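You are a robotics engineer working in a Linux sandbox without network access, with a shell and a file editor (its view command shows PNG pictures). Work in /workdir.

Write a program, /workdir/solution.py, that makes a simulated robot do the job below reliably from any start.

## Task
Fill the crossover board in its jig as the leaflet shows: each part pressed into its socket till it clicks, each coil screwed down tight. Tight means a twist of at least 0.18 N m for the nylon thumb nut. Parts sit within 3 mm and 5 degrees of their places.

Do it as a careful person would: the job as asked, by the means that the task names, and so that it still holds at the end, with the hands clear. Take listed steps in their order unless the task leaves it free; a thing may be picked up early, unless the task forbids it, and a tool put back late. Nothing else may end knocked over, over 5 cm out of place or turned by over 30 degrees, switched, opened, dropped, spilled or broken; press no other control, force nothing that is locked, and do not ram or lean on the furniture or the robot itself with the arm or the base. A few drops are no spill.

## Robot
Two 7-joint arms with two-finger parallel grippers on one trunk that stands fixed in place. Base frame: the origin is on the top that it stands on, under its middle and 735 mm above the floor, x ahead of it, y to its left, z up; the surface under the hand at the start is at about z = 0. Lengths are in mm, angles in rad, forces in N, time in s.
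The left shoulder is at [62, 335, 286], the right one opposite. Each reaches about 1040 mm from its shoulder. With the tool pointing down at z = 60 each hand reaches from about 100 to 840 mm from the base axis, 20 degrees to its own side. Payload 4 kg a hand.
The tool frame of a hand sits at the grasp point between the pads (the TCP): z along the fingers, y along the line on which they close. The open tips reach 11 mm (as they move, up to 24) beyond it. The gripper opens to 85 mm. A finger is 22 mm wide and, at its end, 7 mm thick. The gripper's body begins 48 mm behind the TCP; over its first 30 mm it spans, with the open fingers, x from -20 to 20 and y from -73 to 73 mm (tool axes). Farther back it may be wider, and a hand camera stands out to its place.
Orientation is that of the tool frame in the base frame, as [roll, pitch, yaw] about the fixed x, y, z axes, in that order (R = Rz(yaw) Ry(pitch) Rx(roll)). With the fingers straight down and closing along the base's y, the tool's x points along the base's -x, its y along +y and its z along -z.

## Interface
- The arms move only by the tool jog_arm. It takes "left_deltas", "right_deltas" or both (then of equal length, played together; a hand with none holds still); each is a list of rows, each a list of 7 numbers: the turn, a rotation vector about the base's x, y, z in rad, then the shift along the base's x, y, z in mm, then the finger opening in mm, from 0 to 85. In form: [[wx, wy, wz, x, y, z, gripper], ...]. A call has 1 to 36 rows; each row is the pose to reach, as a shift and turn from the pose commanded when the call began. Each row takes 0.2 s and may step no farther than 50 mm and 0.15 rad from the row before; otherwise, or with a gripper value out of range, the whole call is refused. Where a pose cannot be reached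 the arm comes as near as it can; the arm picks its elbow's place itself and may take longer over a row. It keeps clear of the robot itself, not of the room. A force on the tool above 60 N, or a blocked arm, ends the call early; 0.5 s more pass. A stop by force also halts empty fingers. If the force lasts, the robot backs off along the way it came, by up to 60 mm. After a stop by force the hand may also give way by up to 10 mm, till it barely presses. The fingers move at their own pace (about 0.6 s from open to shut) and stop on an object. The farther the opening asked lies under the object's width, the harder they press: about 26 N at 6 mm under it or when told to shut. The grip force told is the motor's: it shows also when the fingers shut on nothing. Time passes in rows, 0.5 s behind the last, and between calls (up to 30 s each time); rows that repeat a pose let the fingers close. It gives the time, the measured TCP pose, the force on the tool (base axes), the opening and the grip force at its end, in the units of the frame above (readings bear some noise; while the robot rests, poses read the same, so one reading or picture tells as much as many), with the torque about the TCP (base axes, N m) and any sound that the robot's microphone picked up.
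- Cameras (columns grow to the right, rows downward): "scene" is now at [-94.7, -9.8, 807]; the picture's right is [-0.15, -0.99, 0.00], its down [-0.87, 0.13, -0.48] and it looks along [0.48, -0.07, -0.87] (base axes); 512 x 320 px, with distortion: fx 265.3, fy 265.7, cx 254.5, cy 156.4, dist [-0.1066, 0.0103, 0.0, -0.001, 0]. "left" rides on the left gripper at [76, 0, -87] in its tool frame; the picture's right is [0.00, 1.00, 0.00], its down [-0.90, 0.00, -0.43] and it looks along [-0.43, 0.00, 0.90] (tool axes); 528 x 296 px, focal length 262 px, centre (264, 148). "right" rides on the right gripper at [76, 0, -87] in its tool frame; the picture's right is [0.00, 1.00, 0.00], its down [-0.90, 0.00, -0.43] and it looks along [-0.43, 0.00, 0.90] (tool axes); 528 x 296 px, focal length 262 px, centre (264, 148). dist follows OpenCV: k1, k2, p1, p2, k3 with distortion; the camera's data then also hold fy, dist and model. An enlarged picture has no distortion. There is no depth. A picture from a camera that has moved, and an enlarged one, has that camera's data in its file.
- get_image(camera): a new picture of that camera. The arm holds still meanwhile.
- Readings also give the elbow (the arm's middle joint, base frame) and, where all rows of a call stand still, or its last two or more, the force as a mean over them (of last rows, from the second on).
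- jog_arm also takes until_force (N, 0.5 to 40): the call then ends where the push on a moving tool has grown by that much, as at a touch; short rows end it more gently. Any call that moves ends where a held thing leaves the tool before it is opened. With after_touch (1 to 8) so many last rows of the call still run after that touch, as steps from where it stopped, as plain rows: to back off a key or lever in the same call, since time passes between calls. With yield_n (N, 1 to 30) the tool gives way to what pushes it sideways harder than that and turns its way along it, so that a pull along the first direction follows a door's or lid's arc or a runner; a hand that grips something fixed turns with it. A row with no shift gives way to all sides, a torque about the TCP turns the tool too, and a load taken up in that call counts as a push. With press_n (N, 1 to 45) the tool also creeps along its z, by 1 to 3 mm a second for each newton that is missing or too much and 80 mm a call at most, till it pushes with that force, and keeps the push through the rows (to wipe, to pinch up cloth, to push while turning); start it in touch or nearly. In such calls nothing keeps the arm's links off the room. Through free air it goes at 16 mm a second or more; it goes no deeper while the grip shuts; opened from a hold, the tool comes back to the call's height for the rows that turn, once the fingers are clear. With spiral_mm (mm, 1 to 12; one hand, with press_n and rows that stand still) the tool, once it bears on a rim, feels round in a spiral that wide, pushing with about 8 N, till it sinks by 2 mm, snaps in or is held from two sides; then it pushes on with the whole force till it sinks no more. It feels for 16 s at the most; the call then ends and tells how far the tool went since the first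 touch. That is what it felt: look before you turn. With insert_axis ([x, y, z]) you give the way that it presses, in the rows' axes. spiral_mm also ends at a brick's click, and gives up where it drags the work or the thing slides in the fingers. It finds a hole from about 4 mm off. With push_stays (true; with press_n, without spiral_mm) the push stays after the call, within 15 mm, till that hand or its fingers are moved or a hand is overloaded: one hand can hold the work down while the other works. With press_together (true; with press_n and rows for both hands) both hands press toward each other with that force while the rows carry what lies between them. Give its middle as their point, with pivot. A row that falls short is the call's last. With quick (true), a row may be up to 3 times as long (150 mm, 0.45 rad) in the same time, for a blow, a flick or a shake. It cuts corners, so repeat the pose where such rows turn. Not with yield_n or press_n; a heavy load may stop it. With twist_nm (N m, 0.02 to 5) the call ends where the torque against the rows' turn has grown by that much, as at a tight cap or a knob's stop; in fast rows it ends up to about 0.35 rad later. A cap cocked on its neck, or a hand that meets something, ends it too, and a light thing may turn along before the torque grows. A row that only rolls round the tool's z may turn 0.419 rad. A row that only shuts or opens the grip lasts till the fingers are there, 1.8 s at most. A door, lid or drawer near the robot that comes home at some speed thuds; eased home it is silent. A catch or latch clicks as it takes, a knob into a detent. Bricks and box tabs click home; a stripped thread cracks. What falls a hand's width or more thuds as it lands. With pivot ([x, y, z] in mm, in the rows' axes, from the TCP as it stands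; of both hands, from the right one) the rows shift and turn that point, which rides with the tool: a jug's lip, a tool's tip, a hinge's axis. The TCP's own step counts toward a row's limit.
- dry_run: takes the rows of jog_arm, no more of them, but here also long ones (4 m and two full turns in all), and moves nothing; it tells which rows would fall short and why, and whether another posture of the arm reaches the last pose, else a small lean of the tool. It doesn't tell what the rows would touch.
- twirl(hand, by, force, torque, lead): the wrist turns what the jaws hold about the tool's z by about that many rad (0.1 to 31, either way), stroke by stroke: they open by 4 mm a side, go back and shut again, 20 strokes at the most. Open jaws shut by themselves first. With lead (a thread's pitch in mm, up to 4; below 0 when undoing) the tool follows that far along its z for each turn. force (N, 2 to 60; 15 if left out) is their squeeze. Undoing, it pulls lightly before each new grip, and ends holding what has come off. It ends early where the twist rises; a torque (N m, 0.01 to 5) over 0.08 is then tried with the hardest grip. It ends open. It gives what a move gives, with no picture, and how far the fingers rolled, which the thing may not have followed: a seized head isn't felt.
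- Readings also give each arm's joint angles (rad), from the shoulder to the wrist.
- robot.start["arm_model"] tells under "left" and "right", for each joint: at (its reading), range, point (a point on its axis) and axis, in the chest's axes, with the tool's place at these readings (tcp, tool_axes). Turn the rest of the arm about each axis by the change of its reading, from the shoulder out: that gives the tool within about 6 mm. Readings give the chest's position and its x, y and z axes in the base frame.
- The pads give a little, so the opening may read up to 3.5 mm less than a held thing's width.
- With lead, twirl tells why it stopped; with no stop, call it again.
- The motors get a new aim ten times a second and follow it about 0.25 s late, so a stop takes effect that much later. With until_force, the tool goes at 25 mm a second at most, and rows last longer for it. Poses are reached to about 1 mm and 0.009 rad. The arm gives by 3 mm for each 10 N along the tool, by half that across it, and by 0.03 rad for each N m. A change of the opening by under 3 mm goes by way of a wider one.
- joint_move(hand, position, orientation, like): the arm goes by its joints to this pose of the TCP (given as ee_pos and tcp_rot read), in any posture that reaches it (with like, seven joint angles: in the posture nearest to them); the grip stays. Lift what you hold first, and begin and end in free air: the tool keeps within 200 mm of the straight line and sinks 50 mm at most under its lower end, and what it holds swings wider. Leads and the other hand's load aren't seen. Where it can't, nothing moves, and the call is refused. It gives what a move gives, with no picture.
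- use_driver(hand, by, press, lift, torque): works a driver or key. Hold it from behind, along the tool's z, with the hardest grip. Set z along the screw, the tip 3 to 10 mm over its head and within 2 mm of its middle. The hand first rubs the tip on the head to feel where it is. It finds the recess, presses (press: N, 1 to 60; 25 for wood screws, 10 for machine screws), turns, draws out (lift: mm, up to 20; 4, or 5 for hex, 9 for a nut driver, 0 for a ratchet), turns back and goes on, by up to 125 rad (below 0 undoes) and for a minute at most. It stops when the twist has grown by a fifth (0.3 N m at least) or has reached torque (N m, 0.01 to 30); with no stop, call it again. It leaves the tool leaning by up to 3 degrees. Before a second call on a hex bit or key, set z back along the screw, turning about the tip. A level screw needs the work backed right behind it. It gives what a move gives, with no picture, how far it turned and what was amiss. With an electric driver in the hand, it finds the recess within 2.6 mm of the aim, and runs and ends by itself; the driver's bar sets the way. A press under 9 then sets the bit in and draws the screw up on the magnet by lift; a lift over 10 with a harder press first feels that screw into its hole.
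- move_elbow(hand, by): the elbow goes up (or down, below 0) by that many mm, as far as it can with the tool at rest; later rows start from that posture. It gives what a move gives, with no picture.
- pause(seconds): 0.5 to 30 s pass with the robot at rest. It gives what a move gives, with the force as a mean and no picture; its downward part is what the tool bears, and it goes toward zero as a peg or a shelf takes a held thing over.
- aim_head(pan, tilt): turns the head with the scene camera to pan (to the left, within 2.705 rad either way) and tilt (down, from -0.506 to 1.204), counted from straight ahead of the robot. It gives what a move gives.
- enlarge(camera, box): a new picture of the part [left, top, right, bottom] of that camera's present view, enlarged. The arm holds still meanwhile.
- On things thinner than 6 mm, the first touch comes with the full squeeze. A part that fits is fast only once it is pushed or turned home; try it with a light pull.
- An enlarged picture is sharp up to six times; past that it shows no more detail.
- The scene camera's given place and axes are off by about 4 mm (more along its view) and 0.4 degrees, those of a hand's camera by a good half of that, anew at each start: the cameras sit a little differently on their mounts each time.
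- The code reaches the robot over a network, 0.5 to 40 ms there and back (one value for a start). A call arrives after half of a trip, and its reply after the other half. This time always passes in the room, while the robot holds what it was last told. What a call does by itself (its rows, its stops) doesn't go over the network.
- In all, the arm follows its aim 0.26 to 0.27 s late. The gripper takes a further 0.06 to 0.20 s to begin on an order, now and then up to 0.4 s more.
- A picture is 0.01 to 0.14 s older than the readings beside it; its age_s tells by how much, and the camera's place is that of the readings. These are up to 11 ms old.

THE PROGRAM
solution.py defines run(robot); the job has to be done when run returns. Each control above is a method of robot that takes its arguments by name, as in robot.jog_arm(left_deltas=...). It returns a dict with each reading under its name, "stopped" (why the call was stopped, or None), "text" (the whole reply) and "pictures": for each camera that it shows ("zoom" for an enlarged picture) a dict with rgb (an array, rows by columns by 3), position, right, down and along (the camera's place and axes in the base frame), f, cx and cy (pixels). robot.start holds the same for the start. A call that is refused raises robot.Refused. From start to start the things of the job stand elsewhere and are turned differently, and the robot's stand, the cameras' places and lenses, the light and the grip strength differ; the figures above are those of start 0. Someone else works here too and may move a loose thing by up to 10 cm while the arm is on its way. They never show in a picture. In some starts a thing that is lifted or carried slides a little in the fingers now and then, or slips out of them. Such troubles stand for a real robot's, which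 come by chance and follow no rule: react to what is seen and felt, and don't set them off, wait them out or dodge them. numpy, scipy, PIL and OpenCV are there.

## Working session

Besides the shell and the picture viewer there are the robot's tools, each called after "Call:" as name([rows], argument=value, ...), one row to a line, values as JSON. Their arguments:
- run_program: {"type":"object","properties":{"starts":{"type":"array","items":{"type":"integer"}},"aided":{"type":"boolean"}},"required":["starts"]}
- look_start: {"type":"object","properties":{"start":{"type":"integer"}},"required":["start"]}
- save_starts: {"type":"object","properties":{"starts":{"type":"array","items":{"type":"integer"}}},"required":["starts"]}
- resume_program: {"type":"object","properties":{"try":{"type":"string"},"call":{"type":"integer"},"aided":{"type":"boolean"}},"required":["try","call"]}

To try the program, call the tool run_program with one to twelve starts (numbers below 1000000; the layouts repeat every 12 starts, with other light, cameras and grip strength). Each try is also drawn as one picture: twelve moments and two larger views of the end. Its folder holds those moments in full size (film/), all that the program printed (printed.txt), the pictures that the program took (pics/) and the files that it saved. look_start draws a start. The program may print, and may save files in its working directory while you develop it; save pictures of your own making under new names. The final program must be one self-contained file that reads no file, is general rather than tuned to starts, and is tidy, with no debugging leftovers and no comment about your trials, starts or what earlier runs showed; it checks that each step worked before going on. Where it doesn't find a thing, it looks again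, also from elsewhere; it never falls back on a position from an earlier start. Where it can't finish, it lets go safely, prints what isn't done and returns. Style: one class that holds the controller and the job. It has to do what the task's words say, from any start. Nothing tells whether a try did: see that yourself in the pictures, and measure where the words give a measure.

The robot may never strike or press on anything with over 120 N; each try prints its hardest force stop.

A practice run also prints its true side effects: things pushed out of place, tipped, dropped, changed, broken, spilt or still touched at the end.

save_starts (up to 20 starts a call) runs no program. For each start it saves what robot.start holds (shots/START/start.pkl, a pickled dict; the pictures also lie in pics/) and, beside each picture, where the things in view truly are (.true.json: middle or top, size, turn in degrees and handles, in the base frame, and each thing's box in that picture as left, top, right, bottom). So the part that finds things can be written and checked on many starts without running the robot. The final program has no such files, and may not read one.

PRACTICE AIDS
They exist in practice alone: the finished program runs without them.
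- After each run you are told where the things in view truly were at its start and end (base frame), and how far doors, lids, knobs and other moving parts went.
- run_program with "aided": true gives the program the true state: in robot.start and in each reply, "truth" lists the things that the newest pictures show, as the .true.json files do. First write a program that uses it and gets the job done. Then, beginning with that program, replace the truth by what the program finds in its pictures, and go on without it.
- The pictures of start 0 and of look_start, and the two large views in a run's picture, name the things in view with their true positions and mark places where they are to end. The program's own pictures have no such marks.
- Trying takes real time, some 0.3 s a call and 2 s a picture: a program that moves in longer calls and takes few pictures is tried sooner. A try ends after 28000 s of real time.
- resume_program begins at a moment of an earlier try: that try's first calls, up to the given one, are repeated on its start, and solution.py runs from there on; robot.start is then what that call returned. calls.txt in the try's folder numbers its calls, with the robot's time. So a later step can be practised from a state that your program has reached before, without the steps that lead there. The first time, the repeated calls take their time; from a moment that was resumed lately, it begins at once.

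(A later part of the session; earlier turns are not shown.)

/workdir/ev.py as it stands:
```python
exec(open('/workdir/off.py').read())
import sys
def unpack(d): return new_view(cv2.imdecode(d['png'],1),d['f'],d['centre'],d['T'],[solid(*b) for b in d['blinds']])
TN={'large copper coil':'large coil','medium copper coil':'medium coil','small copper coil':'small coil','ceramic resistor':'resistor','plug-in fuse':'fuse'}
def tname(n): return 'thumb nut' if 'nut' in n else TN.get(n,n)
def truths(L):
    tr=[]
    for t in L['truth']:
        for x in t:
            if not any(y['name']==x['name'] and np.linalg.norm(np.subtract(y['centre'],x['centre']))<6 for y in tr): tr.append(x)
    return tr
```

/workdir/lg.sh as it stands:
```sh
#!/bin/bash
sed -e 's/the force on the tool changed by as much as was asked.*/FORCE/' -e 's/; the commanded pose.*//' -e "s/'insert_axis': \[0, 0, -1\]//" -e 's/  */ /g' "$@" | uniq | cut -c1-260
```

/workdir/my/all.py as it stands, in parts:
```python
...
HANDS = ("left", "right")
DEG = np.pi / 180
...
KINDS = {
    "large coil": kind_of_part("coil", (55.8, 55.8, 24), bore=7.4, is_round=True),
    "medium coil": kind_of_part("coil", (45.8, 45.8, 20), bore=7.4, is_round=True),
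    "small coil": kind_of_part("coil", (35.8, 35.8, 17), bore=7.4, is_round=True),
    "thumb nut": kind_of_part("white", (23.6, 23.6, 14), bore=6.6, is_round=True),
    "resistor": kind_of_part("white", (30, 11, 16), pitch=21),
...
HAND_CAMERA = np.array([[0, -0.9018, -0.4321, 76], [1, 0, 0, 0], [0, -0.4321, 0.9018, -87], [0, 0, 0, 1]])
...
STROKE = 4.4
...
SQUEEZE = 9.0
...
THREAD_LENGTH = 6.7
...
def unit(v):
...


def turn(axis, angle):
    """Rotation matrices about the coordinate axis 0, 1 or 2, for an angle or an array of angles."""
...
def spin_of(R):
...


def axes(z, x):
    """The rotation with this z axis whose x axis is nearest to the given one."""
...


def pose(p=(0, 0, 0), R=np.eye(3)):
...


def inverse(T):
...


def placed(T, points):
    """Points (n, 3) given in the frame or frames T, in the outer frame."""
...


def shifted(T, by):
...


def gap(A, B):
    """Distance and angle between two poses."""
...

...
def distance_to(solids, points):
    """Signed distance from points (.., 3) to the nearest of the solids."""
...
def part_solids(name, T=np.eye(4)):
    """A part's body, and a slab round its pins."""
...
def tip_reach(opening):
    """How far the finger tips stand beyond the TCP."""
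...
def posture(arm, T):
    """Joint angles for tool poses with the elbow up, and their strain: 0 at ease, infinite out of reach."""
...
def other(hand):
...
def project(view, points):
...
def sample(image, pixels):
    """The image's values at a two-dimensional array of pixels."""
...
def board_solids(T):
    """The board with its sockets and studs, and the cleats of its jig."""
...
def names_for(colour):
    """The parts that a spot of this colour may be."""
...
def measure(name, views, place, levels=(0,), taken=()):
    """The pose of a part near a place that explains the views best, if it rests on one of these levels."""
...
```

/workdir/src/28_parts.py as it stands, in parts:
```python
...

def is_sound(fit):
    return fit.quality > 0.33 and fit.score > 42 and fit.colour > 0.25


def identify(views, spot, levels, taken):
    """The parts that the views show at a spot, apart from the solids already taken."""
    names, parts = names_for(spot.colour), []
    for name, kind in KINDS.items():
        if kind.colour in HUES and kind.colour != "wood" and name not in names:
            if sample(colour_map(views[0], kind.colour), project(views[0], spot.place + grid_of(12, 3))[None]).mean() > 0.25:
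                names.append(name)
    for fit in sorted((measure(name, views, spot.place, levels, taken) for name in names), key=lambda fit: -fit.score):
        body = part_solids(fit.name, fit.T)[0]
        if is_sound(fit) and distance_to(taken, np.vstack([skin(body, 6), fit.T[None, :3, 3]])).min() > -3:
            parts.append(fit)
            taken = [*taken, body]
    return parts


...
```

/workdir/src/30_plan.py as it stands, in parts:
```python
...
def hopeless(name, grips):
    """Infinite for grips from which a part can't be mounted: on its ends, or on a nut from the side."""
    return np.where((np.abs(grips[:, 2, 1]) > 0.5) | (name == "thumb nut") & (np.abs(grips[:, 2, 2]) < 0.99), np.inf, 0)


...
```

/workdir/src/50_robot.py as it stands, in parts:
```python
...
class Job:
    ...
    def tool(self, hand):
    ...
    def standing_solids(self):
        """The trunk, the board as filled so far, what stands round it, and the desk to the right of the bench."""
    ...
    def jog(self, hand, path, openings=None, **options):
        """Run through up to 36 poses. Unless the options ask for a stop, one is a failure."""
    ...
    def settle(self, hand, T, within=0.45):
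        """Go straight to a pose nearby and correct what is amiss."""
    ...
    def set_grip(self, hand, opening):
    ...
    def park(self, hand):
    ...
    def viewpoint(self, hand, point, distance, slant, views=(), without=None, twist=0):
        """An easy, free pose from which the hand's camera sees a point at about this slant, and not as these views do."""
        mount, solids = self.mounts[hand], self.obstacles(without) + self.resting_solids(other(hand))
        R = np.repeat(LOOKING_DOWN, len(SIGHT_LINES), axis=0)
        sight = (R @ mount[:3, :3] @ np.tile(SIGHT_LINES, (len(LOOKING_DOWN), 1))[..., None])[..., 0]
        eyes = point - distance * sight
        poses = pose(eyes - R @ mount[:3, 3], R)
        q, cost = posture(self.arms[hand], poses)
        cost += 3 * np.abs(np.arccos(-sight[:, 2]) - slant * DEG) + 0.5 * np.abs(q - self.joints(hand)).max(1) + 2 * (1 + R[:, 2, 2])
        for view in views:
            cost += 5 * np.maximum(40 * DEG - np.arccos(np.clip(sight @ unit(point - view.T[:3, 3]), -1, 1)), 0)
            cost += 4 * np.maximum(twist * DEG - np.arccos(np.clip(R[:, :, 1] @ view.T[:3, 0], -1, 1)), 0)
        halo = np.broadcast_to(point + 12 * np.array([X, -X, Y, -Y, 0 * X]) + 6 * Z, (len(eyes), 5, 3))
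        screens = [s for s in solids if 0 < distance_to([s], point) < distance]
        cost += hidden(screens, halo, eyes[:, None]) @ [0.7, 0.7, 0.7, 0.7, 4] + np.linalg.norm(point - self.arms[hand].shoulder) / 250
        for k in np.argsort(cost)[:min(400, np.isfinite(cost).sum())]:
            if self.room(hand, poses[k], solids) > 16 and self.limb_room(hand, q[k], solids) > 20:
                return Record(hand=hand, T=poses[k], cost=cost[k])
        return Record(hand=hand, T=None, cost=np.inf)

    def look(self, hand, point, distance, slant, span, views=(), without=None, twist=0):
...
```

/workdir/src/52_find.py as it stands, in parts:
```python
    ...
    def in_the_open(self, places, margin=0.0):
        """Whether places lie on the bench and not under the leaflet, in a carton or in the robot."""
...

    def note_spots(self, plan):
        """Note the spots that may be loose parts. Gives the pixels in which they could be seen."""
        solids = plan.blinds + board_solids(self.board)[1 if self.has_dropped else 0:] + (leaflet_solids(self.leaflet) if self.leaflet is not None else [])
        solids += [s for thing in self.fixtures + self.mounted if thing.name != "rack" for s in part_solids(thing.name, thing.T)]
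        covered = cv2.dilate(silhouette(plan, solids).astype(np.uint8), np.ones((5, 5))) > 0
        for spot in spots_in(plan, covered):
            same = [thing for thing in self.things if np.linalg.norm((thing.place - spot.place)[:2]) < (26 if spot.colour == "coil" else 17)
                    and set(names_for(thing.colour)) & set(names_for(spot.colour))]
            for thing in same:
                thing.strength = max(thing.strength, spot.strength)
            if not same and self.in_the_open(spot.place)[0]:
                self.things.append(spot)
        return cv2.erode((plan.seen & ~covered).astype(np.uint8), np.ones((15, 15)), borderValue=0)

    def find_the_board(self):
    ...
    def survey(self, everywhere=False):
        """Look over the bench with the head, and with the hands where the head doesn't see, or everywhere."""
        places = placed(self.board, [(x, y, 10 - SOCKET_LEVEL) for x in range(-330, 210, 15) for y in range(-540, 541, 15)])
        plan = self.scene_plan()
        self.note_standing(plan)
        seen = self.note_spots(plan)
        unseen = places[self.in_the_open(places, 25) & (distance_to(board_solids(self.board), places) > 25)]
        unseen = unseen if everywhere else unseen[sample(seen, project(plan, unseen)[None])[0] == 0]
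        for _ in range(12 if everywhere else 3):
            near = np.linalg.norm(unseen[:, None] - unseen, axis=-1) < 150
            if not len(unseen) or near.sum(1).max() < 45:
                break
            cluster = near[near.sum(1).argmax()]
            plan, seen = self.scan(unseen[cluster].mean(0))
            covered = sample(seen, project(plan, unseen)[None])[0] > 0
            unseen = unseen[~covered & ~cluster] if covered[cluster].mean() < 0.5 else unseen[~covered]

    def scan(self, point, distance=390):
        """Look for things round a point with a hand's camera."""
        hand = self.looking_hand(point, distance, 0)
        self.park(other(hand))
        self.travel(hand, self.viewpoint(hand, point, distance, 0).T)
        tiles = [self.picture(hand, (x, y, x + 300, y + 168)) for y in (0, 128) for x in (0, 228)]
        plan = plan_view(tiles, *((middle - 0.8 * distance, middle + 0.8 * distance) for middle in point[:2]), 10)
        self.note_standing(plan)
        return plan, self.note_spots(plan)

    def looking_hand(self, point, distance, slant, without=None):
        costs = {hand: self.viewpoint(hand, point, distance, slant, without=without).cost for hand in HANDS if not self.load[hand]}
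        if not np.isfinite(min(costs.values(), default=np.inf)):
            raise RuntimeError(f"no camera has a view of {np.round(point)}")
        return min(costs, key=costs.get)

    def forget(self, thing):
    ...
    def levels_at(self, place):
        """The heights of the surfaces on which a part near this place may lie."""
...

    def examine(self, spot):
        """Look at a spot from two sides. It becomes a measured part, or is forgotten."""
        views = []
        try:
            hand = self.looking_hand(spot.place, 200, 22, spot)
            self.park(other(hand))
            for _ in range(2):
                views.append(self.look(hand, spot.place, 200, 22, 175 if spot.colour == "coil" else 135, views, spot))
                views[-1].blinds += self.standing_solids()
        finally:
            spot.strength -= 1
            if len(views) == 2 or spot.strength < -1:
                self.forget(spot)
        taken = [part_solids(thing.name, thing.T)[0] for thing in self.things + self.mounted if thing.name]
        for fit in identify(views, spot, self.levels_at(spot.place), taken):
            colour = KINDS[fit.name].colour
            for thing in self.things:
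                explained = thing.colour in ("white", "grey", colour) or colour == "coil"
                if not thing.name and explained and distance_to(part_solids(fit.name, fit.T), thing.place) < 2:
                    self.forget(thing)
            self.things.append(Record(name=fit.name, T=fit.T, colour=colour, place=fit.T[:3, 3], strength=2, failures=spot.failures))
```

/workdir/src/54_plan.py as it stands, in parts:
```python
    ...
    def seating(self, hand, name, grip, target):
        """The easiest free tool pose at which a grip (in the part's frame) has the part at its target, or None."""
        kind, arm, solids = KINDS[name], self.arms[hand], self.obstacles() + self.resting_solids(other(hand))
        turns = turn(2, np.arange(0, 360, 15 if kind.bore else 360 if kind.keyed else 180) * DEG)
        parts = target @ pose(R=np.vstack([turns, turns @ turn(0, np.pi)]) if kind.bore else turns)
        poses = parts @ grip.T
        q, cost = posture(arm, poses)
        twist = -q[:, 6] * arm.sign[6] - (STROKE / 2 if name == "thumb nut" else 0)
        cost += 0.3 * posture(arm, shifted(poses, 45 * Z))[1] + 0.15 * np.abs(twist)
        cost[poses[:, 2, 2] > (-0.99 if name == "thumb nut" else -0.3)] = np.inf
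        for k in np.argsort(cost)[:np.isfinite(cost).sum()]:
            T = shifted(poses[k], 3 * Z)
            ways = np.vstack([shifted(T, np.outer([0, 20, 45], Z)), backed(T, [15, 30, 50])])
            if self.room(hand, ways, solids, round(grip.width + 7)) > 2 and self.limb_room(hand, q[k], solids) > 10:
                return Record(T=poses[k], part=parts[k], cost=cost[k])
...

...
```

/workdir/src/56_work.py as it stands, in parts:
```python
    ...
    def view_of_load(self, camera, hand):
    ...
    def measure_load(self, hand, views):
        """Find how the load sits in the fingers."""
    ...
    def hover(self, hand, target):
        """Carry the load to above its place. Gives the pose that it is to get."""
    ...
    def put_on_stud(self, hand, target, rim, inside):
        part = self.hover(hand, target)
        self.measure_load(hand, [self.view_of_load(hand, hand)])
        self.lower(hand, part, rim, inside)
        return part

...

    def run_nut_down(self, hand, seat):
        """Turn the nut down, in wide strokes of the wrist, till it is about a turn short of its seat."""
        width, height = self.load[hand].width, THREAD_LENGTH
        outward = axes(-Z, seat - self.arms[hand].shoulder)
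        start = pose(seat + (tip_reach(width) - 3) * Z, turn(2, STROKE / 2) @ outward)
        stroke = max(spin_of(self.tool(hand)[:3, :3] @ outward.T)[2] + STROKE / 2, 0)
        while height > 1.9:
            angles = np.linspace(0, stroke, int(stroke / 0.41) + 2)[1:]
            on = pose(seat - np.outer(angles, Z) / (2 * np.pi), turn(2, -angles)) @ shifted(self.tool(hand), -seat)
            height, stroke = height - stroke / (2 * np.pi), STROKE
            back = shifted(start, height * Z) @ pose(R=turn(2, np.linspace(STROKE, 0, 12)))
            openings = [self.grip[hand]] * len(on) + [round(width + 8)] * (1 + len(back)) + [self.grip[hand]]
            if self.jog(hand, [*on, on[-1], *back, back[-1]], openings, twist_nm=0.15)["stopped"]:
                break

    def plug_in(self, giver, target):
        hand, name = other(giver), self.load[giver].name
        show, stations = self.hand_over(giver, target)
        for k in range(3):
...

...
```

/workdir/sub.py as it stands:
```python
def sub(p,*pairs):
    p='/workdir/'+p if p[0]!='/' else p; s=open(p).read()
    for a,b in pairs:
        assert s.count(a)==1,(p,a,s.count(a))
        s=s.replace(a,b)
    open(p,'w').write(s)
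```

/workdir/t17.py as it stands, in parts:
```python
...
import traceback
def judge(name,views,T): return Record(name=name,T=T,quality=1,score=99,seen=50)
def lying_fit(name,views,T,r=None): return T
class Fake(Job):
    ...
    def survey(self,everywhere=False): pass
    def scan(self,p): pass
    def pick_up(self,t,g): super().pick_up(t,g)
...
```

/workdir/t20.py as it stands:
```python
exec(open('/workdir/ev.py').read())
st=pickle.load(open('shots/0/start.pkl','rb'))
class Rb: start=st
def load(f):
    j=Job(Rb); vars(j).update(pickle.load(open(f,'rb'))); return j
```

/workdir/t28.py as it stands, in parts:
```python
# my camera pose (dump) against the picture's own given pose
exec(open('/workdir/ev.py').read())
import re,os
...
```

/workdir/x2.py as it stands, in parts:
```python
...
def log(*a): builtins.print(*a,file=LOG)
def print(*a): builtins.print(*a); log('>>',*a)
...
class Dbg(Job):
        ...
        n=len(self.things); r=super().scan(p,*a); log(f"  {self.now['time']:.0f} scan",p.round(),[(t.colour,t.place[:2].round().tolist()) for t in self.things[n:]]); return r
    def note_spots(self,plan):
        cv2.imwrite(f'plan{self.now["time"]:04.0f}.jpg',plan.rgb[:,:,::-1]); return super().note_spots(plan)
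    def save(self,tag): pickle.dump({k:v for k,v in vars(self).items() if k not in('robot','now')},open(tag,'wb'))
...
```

View /workdir/my/a.png

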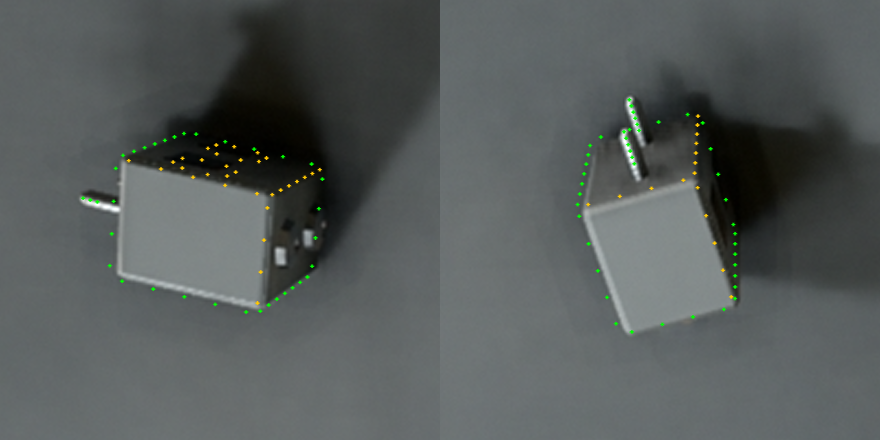

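```bash
cd /workdir && export OMP_NUM_THREADS=1 && cat > t30.py <<'E'
# best fits at spots where nothing was accepted
exec(open('/workdir/ev.py').read())
from multiprocessing import Pool
def one(f):
    e=pickle.load(open(f,'rb'))
    if e['fits']: return None
    V=[unpack(v) for v in e['views']]; p=e['spot']['place']
    b=max((measure(n,V,p,e['levels']) for n in names_for(e['spot']['colour'])),key=lambda f:f.score)
    near=min([(np.linalg.norm(np.subtract(t['centre'],b.T[:3,3])),t['name']) for t in e['truth'] if 'centre' in t],default=0)
    return (round(b.quality,2),round(b.score),round(b.colour,2),round(b.seen),b.name,f[5:],np.round(near[0]),near[1])
with Pool(2) as P: R=[r for r in P.map(one,sorted(glob.glob(sys.argv[1]))) if r]
print(len(R))
for r in sorted(R)[::-1][:14]: print(*r)
E
time python t30.py 'runs/015_start*/*exam.pkl'
```

```text
78
0.68 71 0.69 105 resistor 015_start31/d0926.7_exam.pkl 3.0 ceramic resistor
0.66 72 0.89 110 red capacitor 015_start26/d1465.7_exam.pkl 4.0 red capacitor
0.63 79 0.6 126 thumb nut 015_start29/d0359.4_exam.pkl 80.0 small copper coil
0.62 83 0.58 133 thumb nut 015_start31/d0606.0_exam.pkl 53.0 grey terminal block
0.61 74 0.54 121 thumb nut 015_start32/d0427.9_exam.pkl 1.0 nylon thumb nut
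0.6 76 0.75 127 grey terminal block 015_start24/d2016.3_exam.pkl 3.0 grey terminal block
0.55 69 0.79 125 grey terminal block 015_start26/d0843.5_exam.pkl 3.0 grey terminal block
0.54 68 0.78 125 grey terminal block 015_start25/d1940.8_exam.pkl 3.0 grey terminal block
0.52 64 0.66 125 grey terminal block 015_start32/d1757.7_exam.pkl 3.0 grey terminal block
0.47 11 0.0 25 resistor 015_start26/d0728.6_exam.pkl 102.0 blue capacitor
0.35 32 0.43 94 grey terminal block 015_start32/d1790.6_exam.pkl 3.0 grey terminal block
0.35 8 0.15 24 resistor 015_start26/d0802.2_exam.pkl 64.0 blue capacitor
0.32 34 0.68 106 yellow capacitor 015_start26/d1723.5_exam.pkl 7.0 yellow capacitor
0.31 24 0.87 78 grey terminal block 015_start25/d0874.8_exam.pkl 6.0 ceramic resistor
real	2m45.654s
user	5m5.545s
sys	0m4.744s
```

```bash
cd /workdir && export OMP_NUM_THREADS=1 && python - <<'E'
from sub import sub
sub('src/28_parts.py',
('''def is_sound(fit):
    return fit.quality > 0.33 and fit.score > 42 and fit.colour > 0.25


''',''),
('''    """The parts that the views show at a spot, apart from the solids already taken."""''','''    """The parts that the views seem to show at a spot, apart from the solids already taken."""'''),
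('''        if is_sound(fit) and distance_to(''','''        is_plausible = fit.quality > 0.27 and fit.score > 26 and fit.colour > 0.25
        if is_plausible and distance_to('''))
s=open('src/52_find.py').read()
a=s.index('    def examine(self, spot):')
s=s[:a]+'''    def examine(self, spot):
        """Look at a spot from two sides, and from two more if in doubt. It becomes a measured part, or is forgotten."""
        hand, views = self.looking_hand(spot.place, 200, 22, spot), []
        spot.strength -= 1
        if not hand or spot.strength < -2:
            return self.forget(spot)
        self.park(other(hand))
        taken = [part_solids(thing.name, thing.T)[0] for thing in self.things + self.mounted if thing.name]
        for slant, least in ((22, 0.38), (35, 0.3)):
            for _ in range(2):
                views.append(self.look(hand, spot.place, 200, slant, 175 if spot.colour == "coil" else 135, views, spot))
                views[-1].blinds += self.standing_solids()
            fits = identify(views, spot, self.levels_at(spot.place), taken)
            sound = [fit for fit in fits if fit.quality > least and fit.score > 42]
            if len(sound) == len(fits):
                break
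        self.forget(spot)
        for fit in sound:
            colour = KINDS[fit.name].colour
            for thing in self.things:
                explained = thing.colour in ("white", "grey", colour) or colour == "coil"
                if not thing.name and explained and distance_to(part_solids(fit.name, fit.T), thing.place) < 2:
                    self.forget(thing)
            self.things.append(Record(name=fit.name, T=fit.T, colour=colour, place=fit.T[:3, 3], strength=2, failures=spot.failures))
'''
open('src/52_find.py','w').write(s)
sub('src/52_find.py',
('''    def note_spots(self, plan):
        """Note the spots that may be loose parts. Gives the pixels in which they could be seen."""
''','''    def note_spots(self, plan, places):
        """Note the spots that may be loose parts. Tells at which of these places one would have been seen."""
'''),
('''        return cv2.erode((plan.seen & ~covered).astype(np.uint8), np.ones((15, 15)), borderValue=0)
''','''        seen = cv2.erode((plan.seen & ~covered).astype(np.uint8), np.ones((15, 15)), borderValue=0)
        return sample(seen, project(plan, places)[None])[0] > 0
'''),
('''        seen = self.note_spots(plan)
        unseen = places[self.in_the_open(places, 25) & (distance_to(board_solids(self.board), places) > 25)]
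        unseen = unseen if everywhere else unseen[sample(seen, project(plan, unseen)[None])[0] == 0]
''','''        places = places[self.in_the_open(places, 25) & (distance_to(board_solids(self.board), places) > 25)]
        unseen = places[~self.note_spots(plan, places) | everywhere]
'''),
('''            plan, seen = self.scan(unseen[cluster].mean(0))
            covered = sample(seen, project(plan, unseen)[None])[0] > 0
            unseen = unseen[~covered & ~cluster] if covered[cluster].mean() < 0.5 else unseen[~covered]

    def scan(self, point, distance=390):
        """Look for things round a point with a hand's camera."""
        hand = self.looking_hand(point, distance, 0)
''','''            seen = self.scan(unseen[cluster].mean(0), unseen)
            unseen = unseen[~seen & ~cluster] if seen[cluster].mean() < 0.5 else unseen[~seen]

    def scan(self, point, places=np.zeros((1, 3)), distance=390):
        """Look for things round a point with a hand's camera. Tells which of these places it saw."""
        hand = self.looking_hand(point, distance, 0)
        if not hand:
            return np.zeros(len(places), bool)
'''),
('''        return plan, self.note_spots(plan)
''','''        return self.note_spots(plan, places)
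'''),
('''        costs = {hand: self.viewpoint(hand, point, distance, slant, without=without).cost for hand in HANDS if not self.load[hand]}
        if not np.isfinite(min(costs.values(), default=np.inf)):
            raise RuntimeError(f"no camera has a view of {np.round(point)}")
        return min(costs, key=costs.get)
''','''        """The empty hand that has the easiest view of a point, or None."""
        viewpoints = [self.viewpoint(hand, point, distance, slant, without=without) for hand in HANDS if not self.load[hand]]
        return min(viewpoints, key=lambda viewpoint: viewpoint.cost).hand if viewpoints else None
'''))
sub('src/50_robot.py',('''        return Record(hand=hand, T=None, cost=np.inf)''','''        return Record(hand=None, T=None, cost=np.inf)'''))
sub('src/30_plan.py',
('''    """Infinite for grips from which a part can't be mounted: on its ends, or on a nut from the side."""
    return np.where((np.abs(grips[:, 2, 1]) > 0.5) | (name == "thumb nut") & (np.abs(grips[:, 2, 2]) < 0.99), np.inf, 0)
''','''    """Infinite for grips from which a part can't be mounted.

    These are grips on its ends, on a nut from the side, and those that hide a round part's pins from the hand's camera.
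    """
    kind, poor = KINDS[name], np.abs(grips[:, 2, 1]) > 0.5
    if name == "thumb nut":
        poor |= np.abs(grips[:, 2, 2]) < 0.99
    if kind.is_round and kind.pitch:
        poor |= (grips @ HAND_CAMERA)[:, 2, 3] > -kind.half[2] - 25
    return np.where(poor, np.inf, 0)
'''))
s=open('src/56_work.py').read()
a=s.index('    def run_nut_down'); b=s.index('    def plug_in')
s=s[:a]+'''    def run_nut_down(self, hand, seat):
        """Turn the nut down, in wide strokes of the wrist, till it is about a turn short of its seat."""
        width, height, self.load[hand] = self.load[hand].width, THREAD_LENGTH, None
        outward = axes(-Z, seat - self.arms[hand].shoulder)
        angle = spin_of(self.tool(hand)[:3, :3] @ outward.T)[2]
        self.set_grip(hand, width + 8)
        self.settle(hand, pose(seat + (tip_reach(width) - 3 + height) * Z, turn(2, angle) @ outward))
        while height > 1.9:
            back, on = np.linspace(angle, STROKE / 2, 15), np.linspace(STROKE / 2, -STROKE / 2, 12)
            back = back[np.unique(np.linspace(0, 14, int(abs(angle - STROKE / 2) / 0.41) + 2).round().astype(int))][1:]
            heights = np.r_[np.full(len(back), height), height + (np.r_[on, on[-1]] - on[0]) / (2 * np.pi)]
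            path = pose(seat + np.outer(tip_reach(width) - 3 + heights, Z), turn(2, np.r_[back, on, on[-1]]) @ outward)
            openings = [round(width + 8)] * len(back) + [round(width - SQUEEZE)] * len(on) + [round(width + 8)]
            angle, height = on[-1], heights[-1]
            if self.jog(hand, path, openings, twist_nm=0.15)["stopped"]:
                break

'''+s[b:]
open('src/56_work.py','w').write(s)
E
grep -h -A12 "INSTALL thumb" runs/015_start33/log.txt | bash lg.sh | sed -n 1,14p | cut -c1-330
```

```text
204 #143 real290 INSTALL thumb nut [ 322. -132. 45.]
 208 examine white [154. -41. 10.] [0] ['resistor q0.67 s71 c0.68 w107 [154.9 -40.2 5.5] up[-0. 1. -0.]']
 219 examine white [356. -30. 10.] [0] ['resistor q0.64 s69 c0.69 w108 [354.8 -30.7 5.5] up[-0. 1. -0.]']
 233 examine white [ 398. -378. 10.] [0] ['thumb nut q0.66 s87 c0.70 w132 [ 401.2 -376.9 7. ] up[-0. 0. 1.]']
 233 #163 pick thumb nut right [ 401. -377. 7.] c0.7 tilt0 play5 Y grip[-0. 0. 18.27] z[ 0. 0. -1.]
 in right d[ 0.09 -0.68 -0.25] r[-0.09 -0.11 0.09]
 closed right 23.6 24.2 35.5 [-0.3, -0.3, 0.6]
 held thumb nut q0.53 s30 c0.38 w56 1 vs prior (tool) [ 0.07 0.06 -0.86] [ 0.07 1.13 -3.56] 
 261 #180 jog_arm right {'until_force': 4} F[0.4, -0.1, -0.8] p[321.5, -131.3, 70.4] op24.2 ["stopped in row 8 (right hand): FORCE
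 height d[ 0.59 -0.25 8. ] r[-0.02 -0.2 0.33] [0.4, -0.1, -0.8]
 374 #188 twirl right {'hand': 'right', 'by': 12, 'lead': 1.0, 'torque': 0.3} F[-0.2, -0.1, -0.1] p[322.0, -131.9, 65.7] op35.4 ['fingers rolled: 11.694', 'strokes: 6', 'stopped: the twist at the wrist rose to the torque asked for']
 stands_out 0.8542780702883661 
377 #191 real620 INSTALL thumb nut [ 322. -220. 41.]
 384 examine white [ 157. -304. 10.] [0] ['thumb nut q0.67 s88 c0.71 w133 [ 154.5 -300.3 7. ] up[ 0. -0. 1.]']
```

```bash
cd /workdir && export OMP_NUM_THREADS=1 && python - <<'E'
from sub import sub
s=open('src/56_work.py').read()
a=s.index('    def run_nut_down'); b=s.index('    def plug_in')
s=s[:a]+'''    def run_nut_down(self, hand, seat):
        """Grip the nut anew on its axis, and turn it down in wide strokes till it is about a turn short of its seat."""
        width, height, self.load[hand] = self.load[hand].width, THREAD_LENGTH, None
        middle = pose(seat + (tip_reach(width) - 3) * Z, axes(-Z, seat - self.arms[hand].shoulder))
        angle = spin_of(middle[:3, :3].T @ self.tool(hand)[:3, :3])[2]
        self.set_grip(hand, width + 8)
        self.settle(hand, middle @ pose(-height * Z, turn(2, angle)))
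        while height > 1.9:
            back, on = np.linspace(angle, -STROKE / 2, 15)[1:], np.r_[np.linspace(-STROKE / 2, STROKE / 2, 12), STROKE / 2]
            heights = height - np.r_[0 * back, on - on[0]] / (2 * np.pi)
            openings = [self.grip[hand]] * len(back) + [round(width - SQUEEZE)] * (len(on) - 1) + [self.grip[hand]]
            if self.jog(hand, middle @ pose(np.outer(-heights, Z), turn(2, np.r_[back, on])), openings, twist_nm=0.15)["stopped"]:
                break
            angle, height = on[-1], heights[-1]

'''+s[b:]
open('src/56_work.py','w').write(s)
sub('src/54_plan.py',('''        twist = -q[:, 6] * arm.sign[6] - (STROKE / 2 if name == "thumb nut" else 0)
        cost += 0.3 * posture(arm, shifted(poses, 45 * Z))[1] + 0.15 * np.abs(twist)
''','''        cost += 0.3 * posture(arm, shifted(poses, 45 * Z))[1] + 0.15 * np.abs(q[:, 6])
'''))
sub('src/56_work.py',('''        part = self.hover(hand, target)
        self.measure_load(hand, [self.view_of_load(hand, hand)])
''','''        part, gripped = self.hover(hand, target), self.load[hand].T
        self.measure_load(hand, [self.view_of_load(hand, hand)])
        if gap(gripped, self.load[hand].T)[0] > 2.5:
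            raise RuntimeError(f"the {self.load[hand].name} has slid in the fingers")
'''))
sub('x2.py',('''    def note_spots(self,plan):
        cv2.imwrite(f'plan{self.now["time"]:04.0f}.jpg',plan.rgb[:,:,::-1]); return super().note_spots(plan)''','''    def note_spots(self,plan,p):
        cv2.imwrite(f'plan{self.now["time"]:04.0f}.jpg',plan.rgb[:,:,::-1]); return super().note_spots(plan,p)'''))
sub('t17.py',("def judge(name,views,T): return Record(name=name,T=T,quality=1,score=99,seen=50)","def judge(name,views,T): return Record(name=name,T=T,quality=1,score=99,seen=50)\nimport collections"),
("    def scan(self,p): pass","    def scan(self,p,*a): pass"))
E
(time python t17.py) > my/mock.txt 2>&1 &
python - <<'E'
import glob,re,numpy as np,pickle
exec(open('/workdir/ev.py').read())
# blue: camera elevation in the inspection views, and spiral travel
for r in sorted(glob.glob('runs/015_start*')):
    L=open(r+'/log.txt').read().split('\n')
    for f in sorted(glob.glob(r+'/d*held.pkl')):
        d=pickle.load(open(f,'rb'))
        if 'blue' in d['name'] and len(d['views'])==3:
            t=float(f.split('/d')[1][:6]); e=placed(inverse(d['T']),[v['T'][:3,3] for v in d['views']])
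            sp=[re.search(r'first touch: \[([^\]]*)\]',l) for l in L if 'spiral_mm' in l and 0<float(l.split()[0])-t<60]
            print(f[5:],np.degrees(np.arcsin(unit(e[:2]+[0,0,17])[:,2])).round(),[m and m[1] for m in sp])
E
```

```text
015_start24/d1420.2_held.pkl [-7. -7.] ['0.8, -3.2, -7.5']
015_start25/d1567.6_held.pkl [26. 25.] []
015_start25/d1687.6_held.pkl [-18. -18.] []
015_start26/d1884.2_held.pkl [25. 24.] ['-2.5, -0.8, -6.5']
015_start26/d1991.4_held.pkl [34. 34.] ['0.6, 0.3, -5.3']
015_start28/d1307.8_held.pkl [35. 36.] ['1.4, -3.7, -8.8']
015_start28/d1396.6_held.pkl [34. 35.] ['-0.2, 1.3, -5.9']
015_start29/d1565.6_held.pkl [-45. -45.] ['-0.6, 0.5, -4.1']
015_start29/d1660.0_held.pkl [-32. -31.] ['-0.4, -0.4, -4.8']
015_start30/d1308.3_held.pkl [-30. -29.] ['-0.4, -0.2, -5.2']
015_start30/d1397.2_held.pkl [29. 28.] ['-0.8, -0.1, -3.3']
015_start30/d1498.5_held.pkl [25. 24.] ['2.0, -1.8, -2.4']
015_start30/d1615.6_held.pkl [-32. -32.] ['0.1, 1.1, -5.1']
015_start31/d1495.1_held.pkl [-7. -7.] ['-1.1, 0.1, -5.3']
015_start31/d1565.1_held.pkl [37. 37.] ['-1.5, 3.7, -5.4']
015_start32/d1338.3_held.pkl [-32. -32.] ['-1.4, -1.9, -8.6']
015_start32/d1419.1_held.pkl [-31. -31.] ['-0.2, -1.3, -8.4']
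015_start33/d1464.8_held.pkl [-7. -7.] []
015_start33/d1532.4_held.pkl [-31. -31.] ['-0.9, 0.0, -6.2']
```

```bash
cd /workdir && export OMP_NUM_THREADS=1 && python sh.py 6 260 runs/015_start24/d1420.2_held.pkl runs/015_start32/d1338.3_held.pkl runs/015_start32/d1419.1_held.pkl runs/015_start30/d1615.6_held.pkl runs/015_start33/d1532.4_held.pkl runs/015_start29/d1565.6_held.pkl; grep -A16 "1282 #671" runs/015_start32/log.txt | tail -14| bash lg.sh | cut -c1-250;  grep -A16 "1372 #729" runs/015_start24/log.txt | tail -14| bash lg.sh | cut -c1-250
```

```text
 held blue capacitor q0.59 s62 c0.81 w105 2 vs prior (tool) [-0.43 0.06 -0.2 ] [-0.12 0.18 0.42] ERR[ 0.16 -0.48 0.34]
 in left d[-0.31 0.13 -0.18] r[0.38 0.23 0.14]
 closed left 20.0 19.4 24.6 [0.3, 0.6, 0.2]
 held blue capacitor q0.58 s91 c0.79 w158 3 vs prior (tool) [-0.35 -0.04 -0.33] [-0.07 -0.15 -2.3 ] ERR[-0.06 -0.05 0.58]
 slid False d[ 0.34 -0.06 -0.06] r[ 0.21 1.1 -0. ] own-vs-all d[-0.55 0.1 0.37] r[-0.2 -1.04 0. ]
 1352 #712 jog_arm left {'until_force': 4} F[0.7, -1.0, 0.0] p[314.9, -55.7, 75.8] op19.4 ["stopped in row 3 (left hand): FORCE
 height d[ 0.38 -0.39 7.4 ] r[-0.04 -0.04 0.04] [0.7, -1.0, 0.0]
 1361 #713 jog_arm left {'press_n': 10, , 'spiral_mm': 3} F[-2.2, 0.3, -1.4] p[313.7, -57.7, 66.3] op20.1 ['the left tool went since the first touch: [-1.4, -1.9, -8.6]', 'heard: snap', 'stopped in row 3 (left hand): it sank and bears again, or is he
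 height d[ 1.47 1.39 -2.1 ] r[-0.47 0.15 1.31] [-2.2, 0.3, -1.4]
 1362 #714 jog_arm left {'press_n': 16, } F[-3.4, 5.1, 16.8] p[315.2, -57.7, 65.7] op20.1 []
 stands_out 0.14074958787480085 ERR[ 0.13 1.03 -0.27]
1365 #717 real2147 INSTALL blue capacitor [ 315. -284. 38.]
 1377 examine blue [ 453. -425. 10.] [0] ['blue capacitor q0.64 s92 c0.89 w144 [ 451.6 -412.1 10. ] up[-0.1 1. 0. ]']
 1377 #725 pick blue capacitor right [ 452. -412. 10.] c3.1 tilt19 play5 X grip[ 4.5 21.51 -7.73] z[-0.2 -0.96 0.21]
 held blue capacitor q0.56 s59 c0.60 w104 2 vs prior (tool) [-0. -0.12 0.62] [ 3.05 -0.56 0.54] ERR[ 0.26 -0.31 -0.71]
 in right d[-0.13 -0.62 0.81] r[ 0.12 -0.22 -0.04]
 closed right 20.0 20.1 34.6 [0.1, 0.4, 0.2]
 held blue capacitor q0.46 s79 c0.51 w172 3 vs prior (tool) [ 0.54 0.05 -0.42] [-0.05 0.18 -6.02] ERR[ 0.03 -0.08 0.88]
 slid False d[0. 0.2 0.17] r[ 0.58 -0.03 0.01] own-vs-all d[ 0.03 -0.47 -0.55] r[-0.5 -0. -0. ]
 1432 #767 jog_arm right {'until_force': 4} F[-1.0, -0.7, 0.4] p[315.1, -56.3, 76.0] op20.1 ["stopped in row 5 (right hand): FORCE
 height d[0.02 0.32 7.39] r[-0.02 -0.09 0.28] [-1.0, -0.7, 0.4]
 1442 #768 jog_arm right {'press_n': 10, , 'spiral_mm': 3} F[-0.4, 0.1, 0.1] p[315.9, -59.7, 67.9] op20.1 ['the right tool went since the first touch: [0.8, -3.2, -7.5]', 'heard: snap', 'stopped in row 3 (right hand): it sank and bears again, or is h
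 height d[ 0.83 -2.93 -0.71] r[ 0.27 -0.09 0.05] [-0.4, 0.1, 0.1]
 1444 #769 jog_arm right {'press_n': 16, } F[-2.8, 0.0, 15.9] p[316.1, -58.2, 66.6] op20.1 []
 stands_out 0.6952120145134231 ERR[-0.95 1.07 -0.08]
1449 #775 real2372 INSTALL blue capacitor [ 315. -284. 38.]
 1454 examine blue [ 292. -331. 10.] [0] ['blue capacitor q0.72 s94 c0.89 w130 [ 292.8 -326.8 16.7] up[-0.6 0.6 0.5]']
 1460 examine grey [ 291. -282. 10.] [13.8, 20.8] []
```

View /workdir/my/a.png

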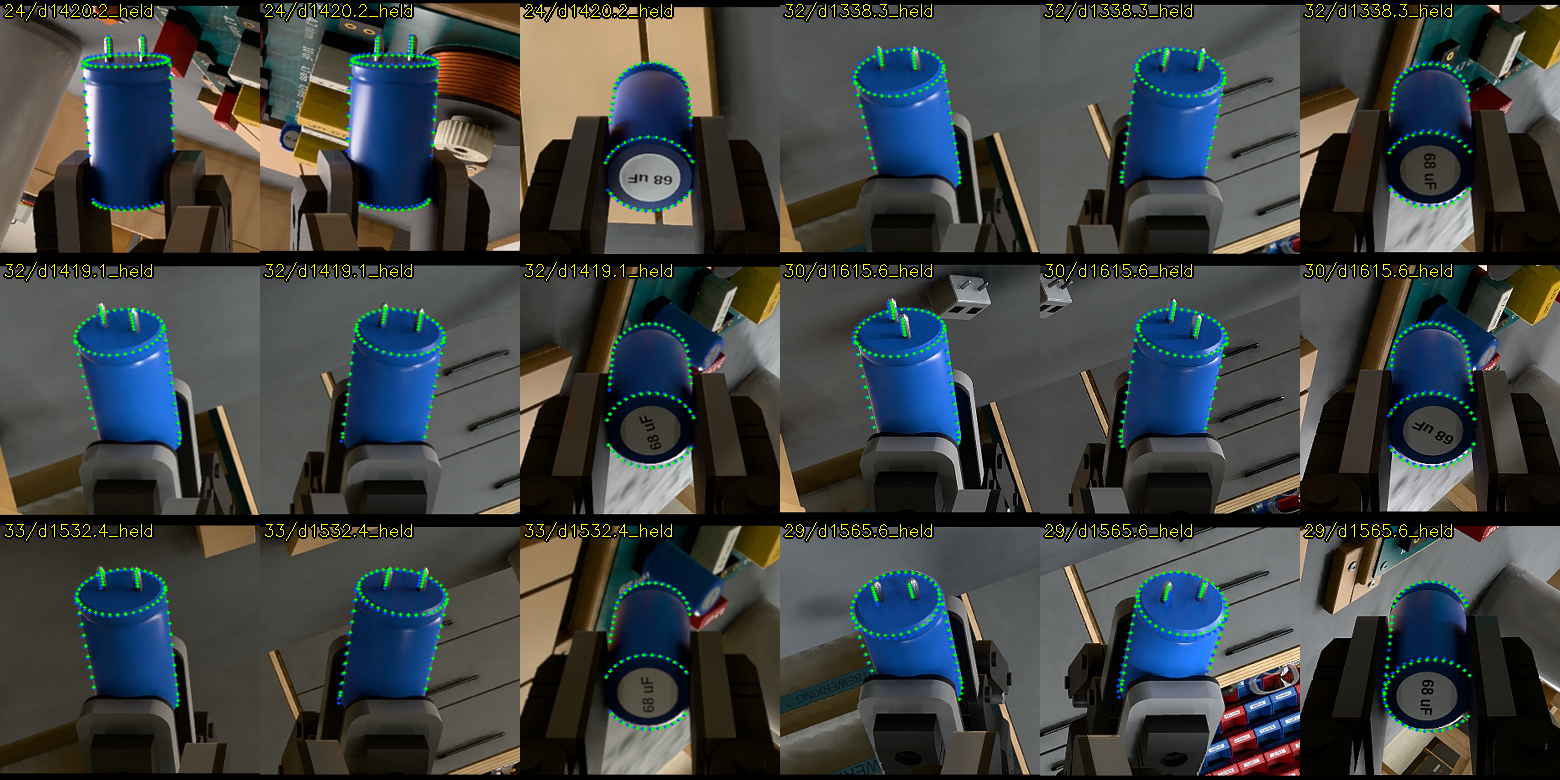

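```bash
cd /workdir && cat > t31.py <<'E'
import glob,re,sys,collections,numpy as np
S=collections.defaultdict(list)
for f in sorted(glob.glob(sys.argv[1]+'/log.txt')):
    name=None; new=False
    for l in open(f):
        m=re.search(r'INSTALL ([a-z ]+) \[',l)
        if m: name=m[1].split()[-1] if 'capac' not in m[1] else m[1].split()[0]; new=True; S[name].append('')
        elif l.startswith('    height'):
            d=[float(x) for x in re.search(r'd\[(.*?)\]',l)[1].split()]
            S[name][-1]+=(f'{d[2]:.1f}' if new else (f'>{d[2]:.1f}' if not S[name][-1].endswith(f'{d[2]:.1f}') else '')); new=False
        elif 'snap' in l: S[name][-1]+='s' if 'spiral' in l else 'p' if 'press_n' in l else 'u'
for k,v in S.items(): print(k,len(v),' '.join(x for x in v if x))
E
python t31.py 'runs/015_start*'; cat my/mock.txt
```

```text
coil 36 0.1 0.1 -0.0 -0.0 -0.2 0.4 0.1 0.2 0.1 0.1 0.2 26.0>-0.9 -0.2 -0.1 -0.1 22.1>0.0 0.0 0.2 0.2 0.4 0.0 0.4 29.7>-0.3 -0.0 -0.1 -0.3 0.0 -0.4
nut 35 6.1 5.7 5.5 5.6 5.5 4.7 5.3 7.3 7.1 5.3 6.4 0.6 5.6 5.7 5.9 5.4 5.2 7.4 4.8 5.3 5.1 5.4 5.2 5.0 6.1 5.7 4.9 8.0 4.8 5.5
resistor 36 5.1s>-0.1 4.8s>0.4 4.3p 4.3p 4.5p 4.3p 5.8s>0.8 4.9s>0.2 4.7s>0.2 4.2p 4.6p 5.1s>0.1 4.5p 5.0s>0.5 4.4p 6.1s>1.1 5.2s>0.6 5.6s>0.3 4.1p 4.3p 5.1s>0.3 5.3s>0.8 4.8s>-0.1 8.3s>2.4 4.8s>0.5 4.4p 4.8s>-0.1
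red 25 3.9p 4.5p 5.3s>0.1 4.7p 4.8s>-0.5 5.5s>1.1 4.4p 4.9s>0.0 6.1s>0.6 5.2s>0.2 4.7p 4.5p 5.7s>0.7 4.6p 4.2p 5.1s>0.5 3.5p 4.5p
yellow 30 4.4p 4.3p 5.2s>0.2 5.2s>0.2 5.0s>-0.1 4.7p 4.3p 4.9s>0.0 5.8s>1.4 4.1p 4.5p 4.6p 5.7s>0.7 4.9s>0.1 5.1s>0.2 5.7s>0.6 4.6p
blue 29 7.4s>-0.7 4.6p 4.7p 5.6s>-0.9 4.8s>-0.5 7.1s>-1.9 7.2s>-0.1 4.8s>0.0 4.8s>0.1 5.5s>-0.0 5.3>1.9 5.5>2.8 5.2s>0.1 5.2s>-0.2 6.9>1.3p 7.4s>-2.1 7.2s>-1.2 4.7p 7.1s>-0.0
fuse 12 5.2s>0.9 4.3p 4.2p 5.3s>0.4 4.7p 5.6s>1.3 4.8s>0.2 4.5p 4.8s>0.0
block 42 u-0.2 u-0.3 u-0.1 u0.4 u-0.1 u-0.1 4.4p u0.8 u-0.1 u0.4 u0.1 u0.5 u-0.3 u0.2 u0.2 u0.0 u0.5 u0.1 u0.2 3.2p u0.2 u0.2 u-0.2 u0.0 u-0.3
```

```bash
cd /workdir && export OMP_NUM_THREADS=1 && cat > t32.py <<'E'
exec(open('/workdir/t20.py').read())
for r in sorted(glob.glob(sys.argv[1])):
    s=sorted(glob.glob(r+'/state*.pkl'))
    if not s: continue
    j=load(s[0]); print(r[-2:],j.board[:3,3],(spin_of(j.board[:3,:3])/DEG),end=' ')
    last=pickle.load(open(sorted(glob.glob(r+'/d*seat.pkl'))[-1],'rb'))
    for t in last['truth']:
        p=placed(inverse(j.board),[t['centre']])[0]
        if abs(p[0])<70 and abs(p[1])<130 and 'coil' not in t['name'] and 'nut' not in t['name'] and 'board' not in t['name']: print(t['name'][:3],p[:2].round(1),end=' ')
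    print()
E
python t32.py 'runs/015_start*' | cut -c1-330; sed -n '/^def ring_places/,/^def find_rings/p' src/2*.py; cat my/mock.txt
```

```text
24 [ 314.99 -169.93   20.93] [-0.01  0.04 -0.02] blu [ -0.  112.9] cer [-0.  75.9] yel [  0.  -76.1] cer [ 0.  -0.1] cer [  0.  -38.1] yel [-0.  37.9] gre [-48.  109.9] red [-48.  -67.1] plu [-48.   21.9] gre [-48.  -22.1] red [-48.   64.9] gre [ -47.9 -110.1] 
25 [ 315.06 -170.07   20.81] [-0.02  0.02 -0.1 ] blu [  0.7 114.1] cer [-0.1  0.1] yel [  0.1 -75.9] cer [  0.  -37.9] cer [ 0.8 76.1] yel [-0.1 38.1] blu [   0.1 -113.9] red [-47.9 -67. ] plu [-48.1  21. ] gre [-48. -22.] red [-48.2  65. ] gre [ -47.9 -110. ] 
26 [ 314.91 -120.07   20.72] [ 0.01  0.06 -0.04] blu [ -0.  114.1] cer [  0.1 -37.9] yel [  0.1 -75.9] cer [-0.9  0.1] cer [ 0.  76.1] yel [ 0.1 38.1] blu [   0.2 -113.9] gre [-48. 110.] red [-48.  65.] gre [ -47.8 -110. ] red [-47.9 -67. ] 
27 [ 265.13 -170.04   20.78] [-0.01 -0.01  0.03] 
28 [ 314.92 -120.03   20.82] [ 0.    0.02 -0.04] blu [   0.2 -114. ] cer [ 0. 76.] yel [  0.1 -76. ] cer [0.1 0. ] yel [ 0. 38.] blu [  1. 114.] gre [-48. 110.] red [-48.  66.] plu [-47.9  22. ] gre [-47.9 -22. ] red [-47.9 -66. ] gre [ -47.8 -110. ] 
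29 [ 315.08 -170.11   20.85] [-0.01  0.01 -0.04] blu [  -0.  -113.9] cer [-0.1 76.1] yel [ -0.  -75.9] cer [-0.1  0.1] yel [-0.1 38.1] blu [  0.8 114.1] gre [-48.2 110.1] red [-48.1  66.1] plu [-48.1  22.1] gre [-48.1 -21.9] red [-48.  -65.9] gre [ -48.  -109.9] 
30 [ 315.01 -169.96   20.8 ] [0.   0.04 0.15] blu [  -0.3 -114. ] cer [-1. -0.] yel [ 0.1 38. ] cer [-0.8 76. ] cer [ -0.1 -38. ] yel [ -0.2 -76. ] blu [  0.3 114. ] gre [-48.7 110.1] red [-47.8  66.1] plu [-48.   22.1] gre [ -48.3 -109.9] red [-48.2 -65.9] gre [-48.1 -21.9] 
31 [ 314.91 -170.02   20.79] [-0.01  0.05 -0.  ] blu [   0.1 -114. ] cer [0.1 0. ] yel [  0.1 -76. ] cer [ 0.1 76. ] cer [  0.1 -38. ] yel [ 0.1 38. ] gre [-47.9 109. ] red [-47.9  65. ] plu [-47.9  21. ] gre [-47.9 -23. ] red [-47.9 -67. ] gre [ -47.9 -111. ] 
32 [ 315.01 -169.97   20.71] [ 0.01  0.04 -0.06] blu [ -0.1 114. ] cer [-0. -0.] yel [-0.1 38. ] cer [-0.1 76. ] cer [  0. -38.] blu [   1.1 -115. ] gre [-48.1 109.9] red [-48.1  64.9] plu [-48.   20.9] gre [-48.  -22.1] red [-48.  -67.1] 
33 [ 265.   -220.05   20.79] [-0.01  0.03  0.02] blu [  0.  113.1] cer [ 0.  76.1] yel [ 0.  38.1] cer [-0.   0.1] yel [ -0.  -76.9] blu [  -0.  -113.9] gre [-48.  110.1] red [-48.  -66.9] plu [-48.   21.1] gre [ -48.  -109.9] red [-48.   65.1] gre [-48.  -21.9] 
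def ring_places():
    return np.vstack([placed(pose((x, y, 0), turn(2, angle * DEG)), np.outer((-0.5, 0.5), KINDS[name].pitch * X))
                      for name, x, y, angle in SOCKETS])


def find_rings(view, board):
```

```bash
cd /workdir && export OMP_NUM_THREADS=1 && python - <<'E'
import pickle,glob
for r in sorted(glob.glob('runs/015_start*')):
    last=pickle.load(open(sorted(glob.glob(r+'/d*seat.pkl'))[-1],'rb'))
    if r.endswith('24'): print(last['truth'][:3])
    print(r[-2:],[(t['name'][:3],t['centre'][2],t.get('yaw_deg',t.get('turn_deg')),) for t in last['truth'] if 200<t['centre'][0]<330 and t['centre'][2]>20 and 'coil' not in t['name'] and 'nut' not in t['name']])
E
cat my/mock.txt
```

```text
[{'name': 'large copper coil', 'centre': [372.0, -83.0, 26.0], 'size': [55.0, 55.0, 24.0], 'yaw': 107.0, 'tilt': 0, 'foot_top_z': [14.0, 38.0]}, {'name': 'medium copper coil', 'centre': [372.0, -171.0, 24.0], 'size': [45.0, 45.0, 20.0], 'yaw': 114.0, 'tilt': 0, 'foot_top_z': [14.0, 34.0]}, {'name': 'small copper coil', 'centre': [372.0, -256.0, 22.0], 'size': [35.0, 35.0, 17.0], 'yaw': -24.0, 'tilt': 0, 'foot_top_z': [14.0, 31.0]}]
24 [('blu', 35.0, None), ('cer', 26.0, None), ('yel', 32.0, None), ('cer', 26.0, None), ('cer', 26.0, None), ('yel', 32.0, None), ('gre', 26.0, None), ('red', 28.0, None), ('plu', 26.0, None), ('gre', 26.0, None), ('red', 28.0, None), ('gre', 26.0, None)]
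25 [('blu', 35.0, None), ('cer', 26.0, None), ('yel', 32.0, None), ('cer', 26.0, None), ('cer', 26.0, None), ('yel', 32.0, None), ('blu', 35.0, None), ('red', 28.0, None), ('plu', 26.0, None), ('gre', 26.0, None), ('red', 28.0, None), ('gre', 26.0, None)]
26 [('blu', 35.0, None), ('cer', 26.0, None), ('yel', 32.0, None), ('cer', 26.0, None), ('cer', 26.0, None), ('yel', 32.0, None), ('blu', 35.0, None), ('gre', 26.0, None), ('red', 28.0, None), ('gre', 26.0, None), ('red', 28.0, None)]
27 []
28 [('blu', 35.0, None), ('cer', 26.0, None), ('yel', 32.0, None), ('cer', 26.0, None), ('yel', 32.0, None), ('blu', 35.0, None), ('gre', 26.0, None), ('red', 28.0, None), ('plu', 26.0, None), ('gre', 26.0, None), ('red', 28.0, None), ('gre', 26.0, None)]
29 [('blu', 35.0, None), ('cer', 26.0, None), ('yel', 32.0, None), ('cer', 26.0, None), ('yel', 32.0, None), ('blu', 35.0, None), ('gre', 26.0, None), ('red', 28.0, None), ('plu', 26.0, None), ('gre', 26.0, None), ('red', 28.0, None), ('gre', 26.0, None)]
30 [('blu', 35.0, None), ('cer', 26.0, None), ('yel', 32.0, None), ('cer', 26.0, None), ('cer', 26.0, None), ('yel', 32.0, None), ('blu', 35.0, None), ('gre', 26.0, None), ('red', 28.0, None), ('plu', 26.0, None), ('gre', 26.0, None), ('red', 28.0, None), ('gre', 26.0, None)]
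31 [('blu', 35.0, None), ('cer', 26.0, None), ('yel', 32.0, None), ('cer', 26.0, None), ('cer', 26.0, None), ('yel', 32.0, None), ('gre', 26.0, None), ('red', 28.0, None), ('plu', 26.0, None), ('gre', 26.0, None), ('red', 28.0, None), ('gre', 26.0, None)]
32 [('blu', 35.0, None), ('cer', 26.0, None), ('yel', 32.0, None), ('cer', 26.0, None), ('cer', 26.0, None), ('blu', 35.0, None), ('gre', 26.0, None), ('red', 28.0, None), ('plu', 26.0, None), ('gre', 26.0, None), ('red', 28.0, None)]
33 [('blu', 35.0, None), ('cer', 26.0, None), ('yel', 32.0, None), ('cer', 26.0, None), ('yel', 32.0, None), ('blu', 35.0, None), ('gre', 26.0, None), ('red', 28.0, None), ('plu', 26.0, None), ('gre', 26.0, None), ('red', 28.0, None), ('gre', 26.0, None)]
```

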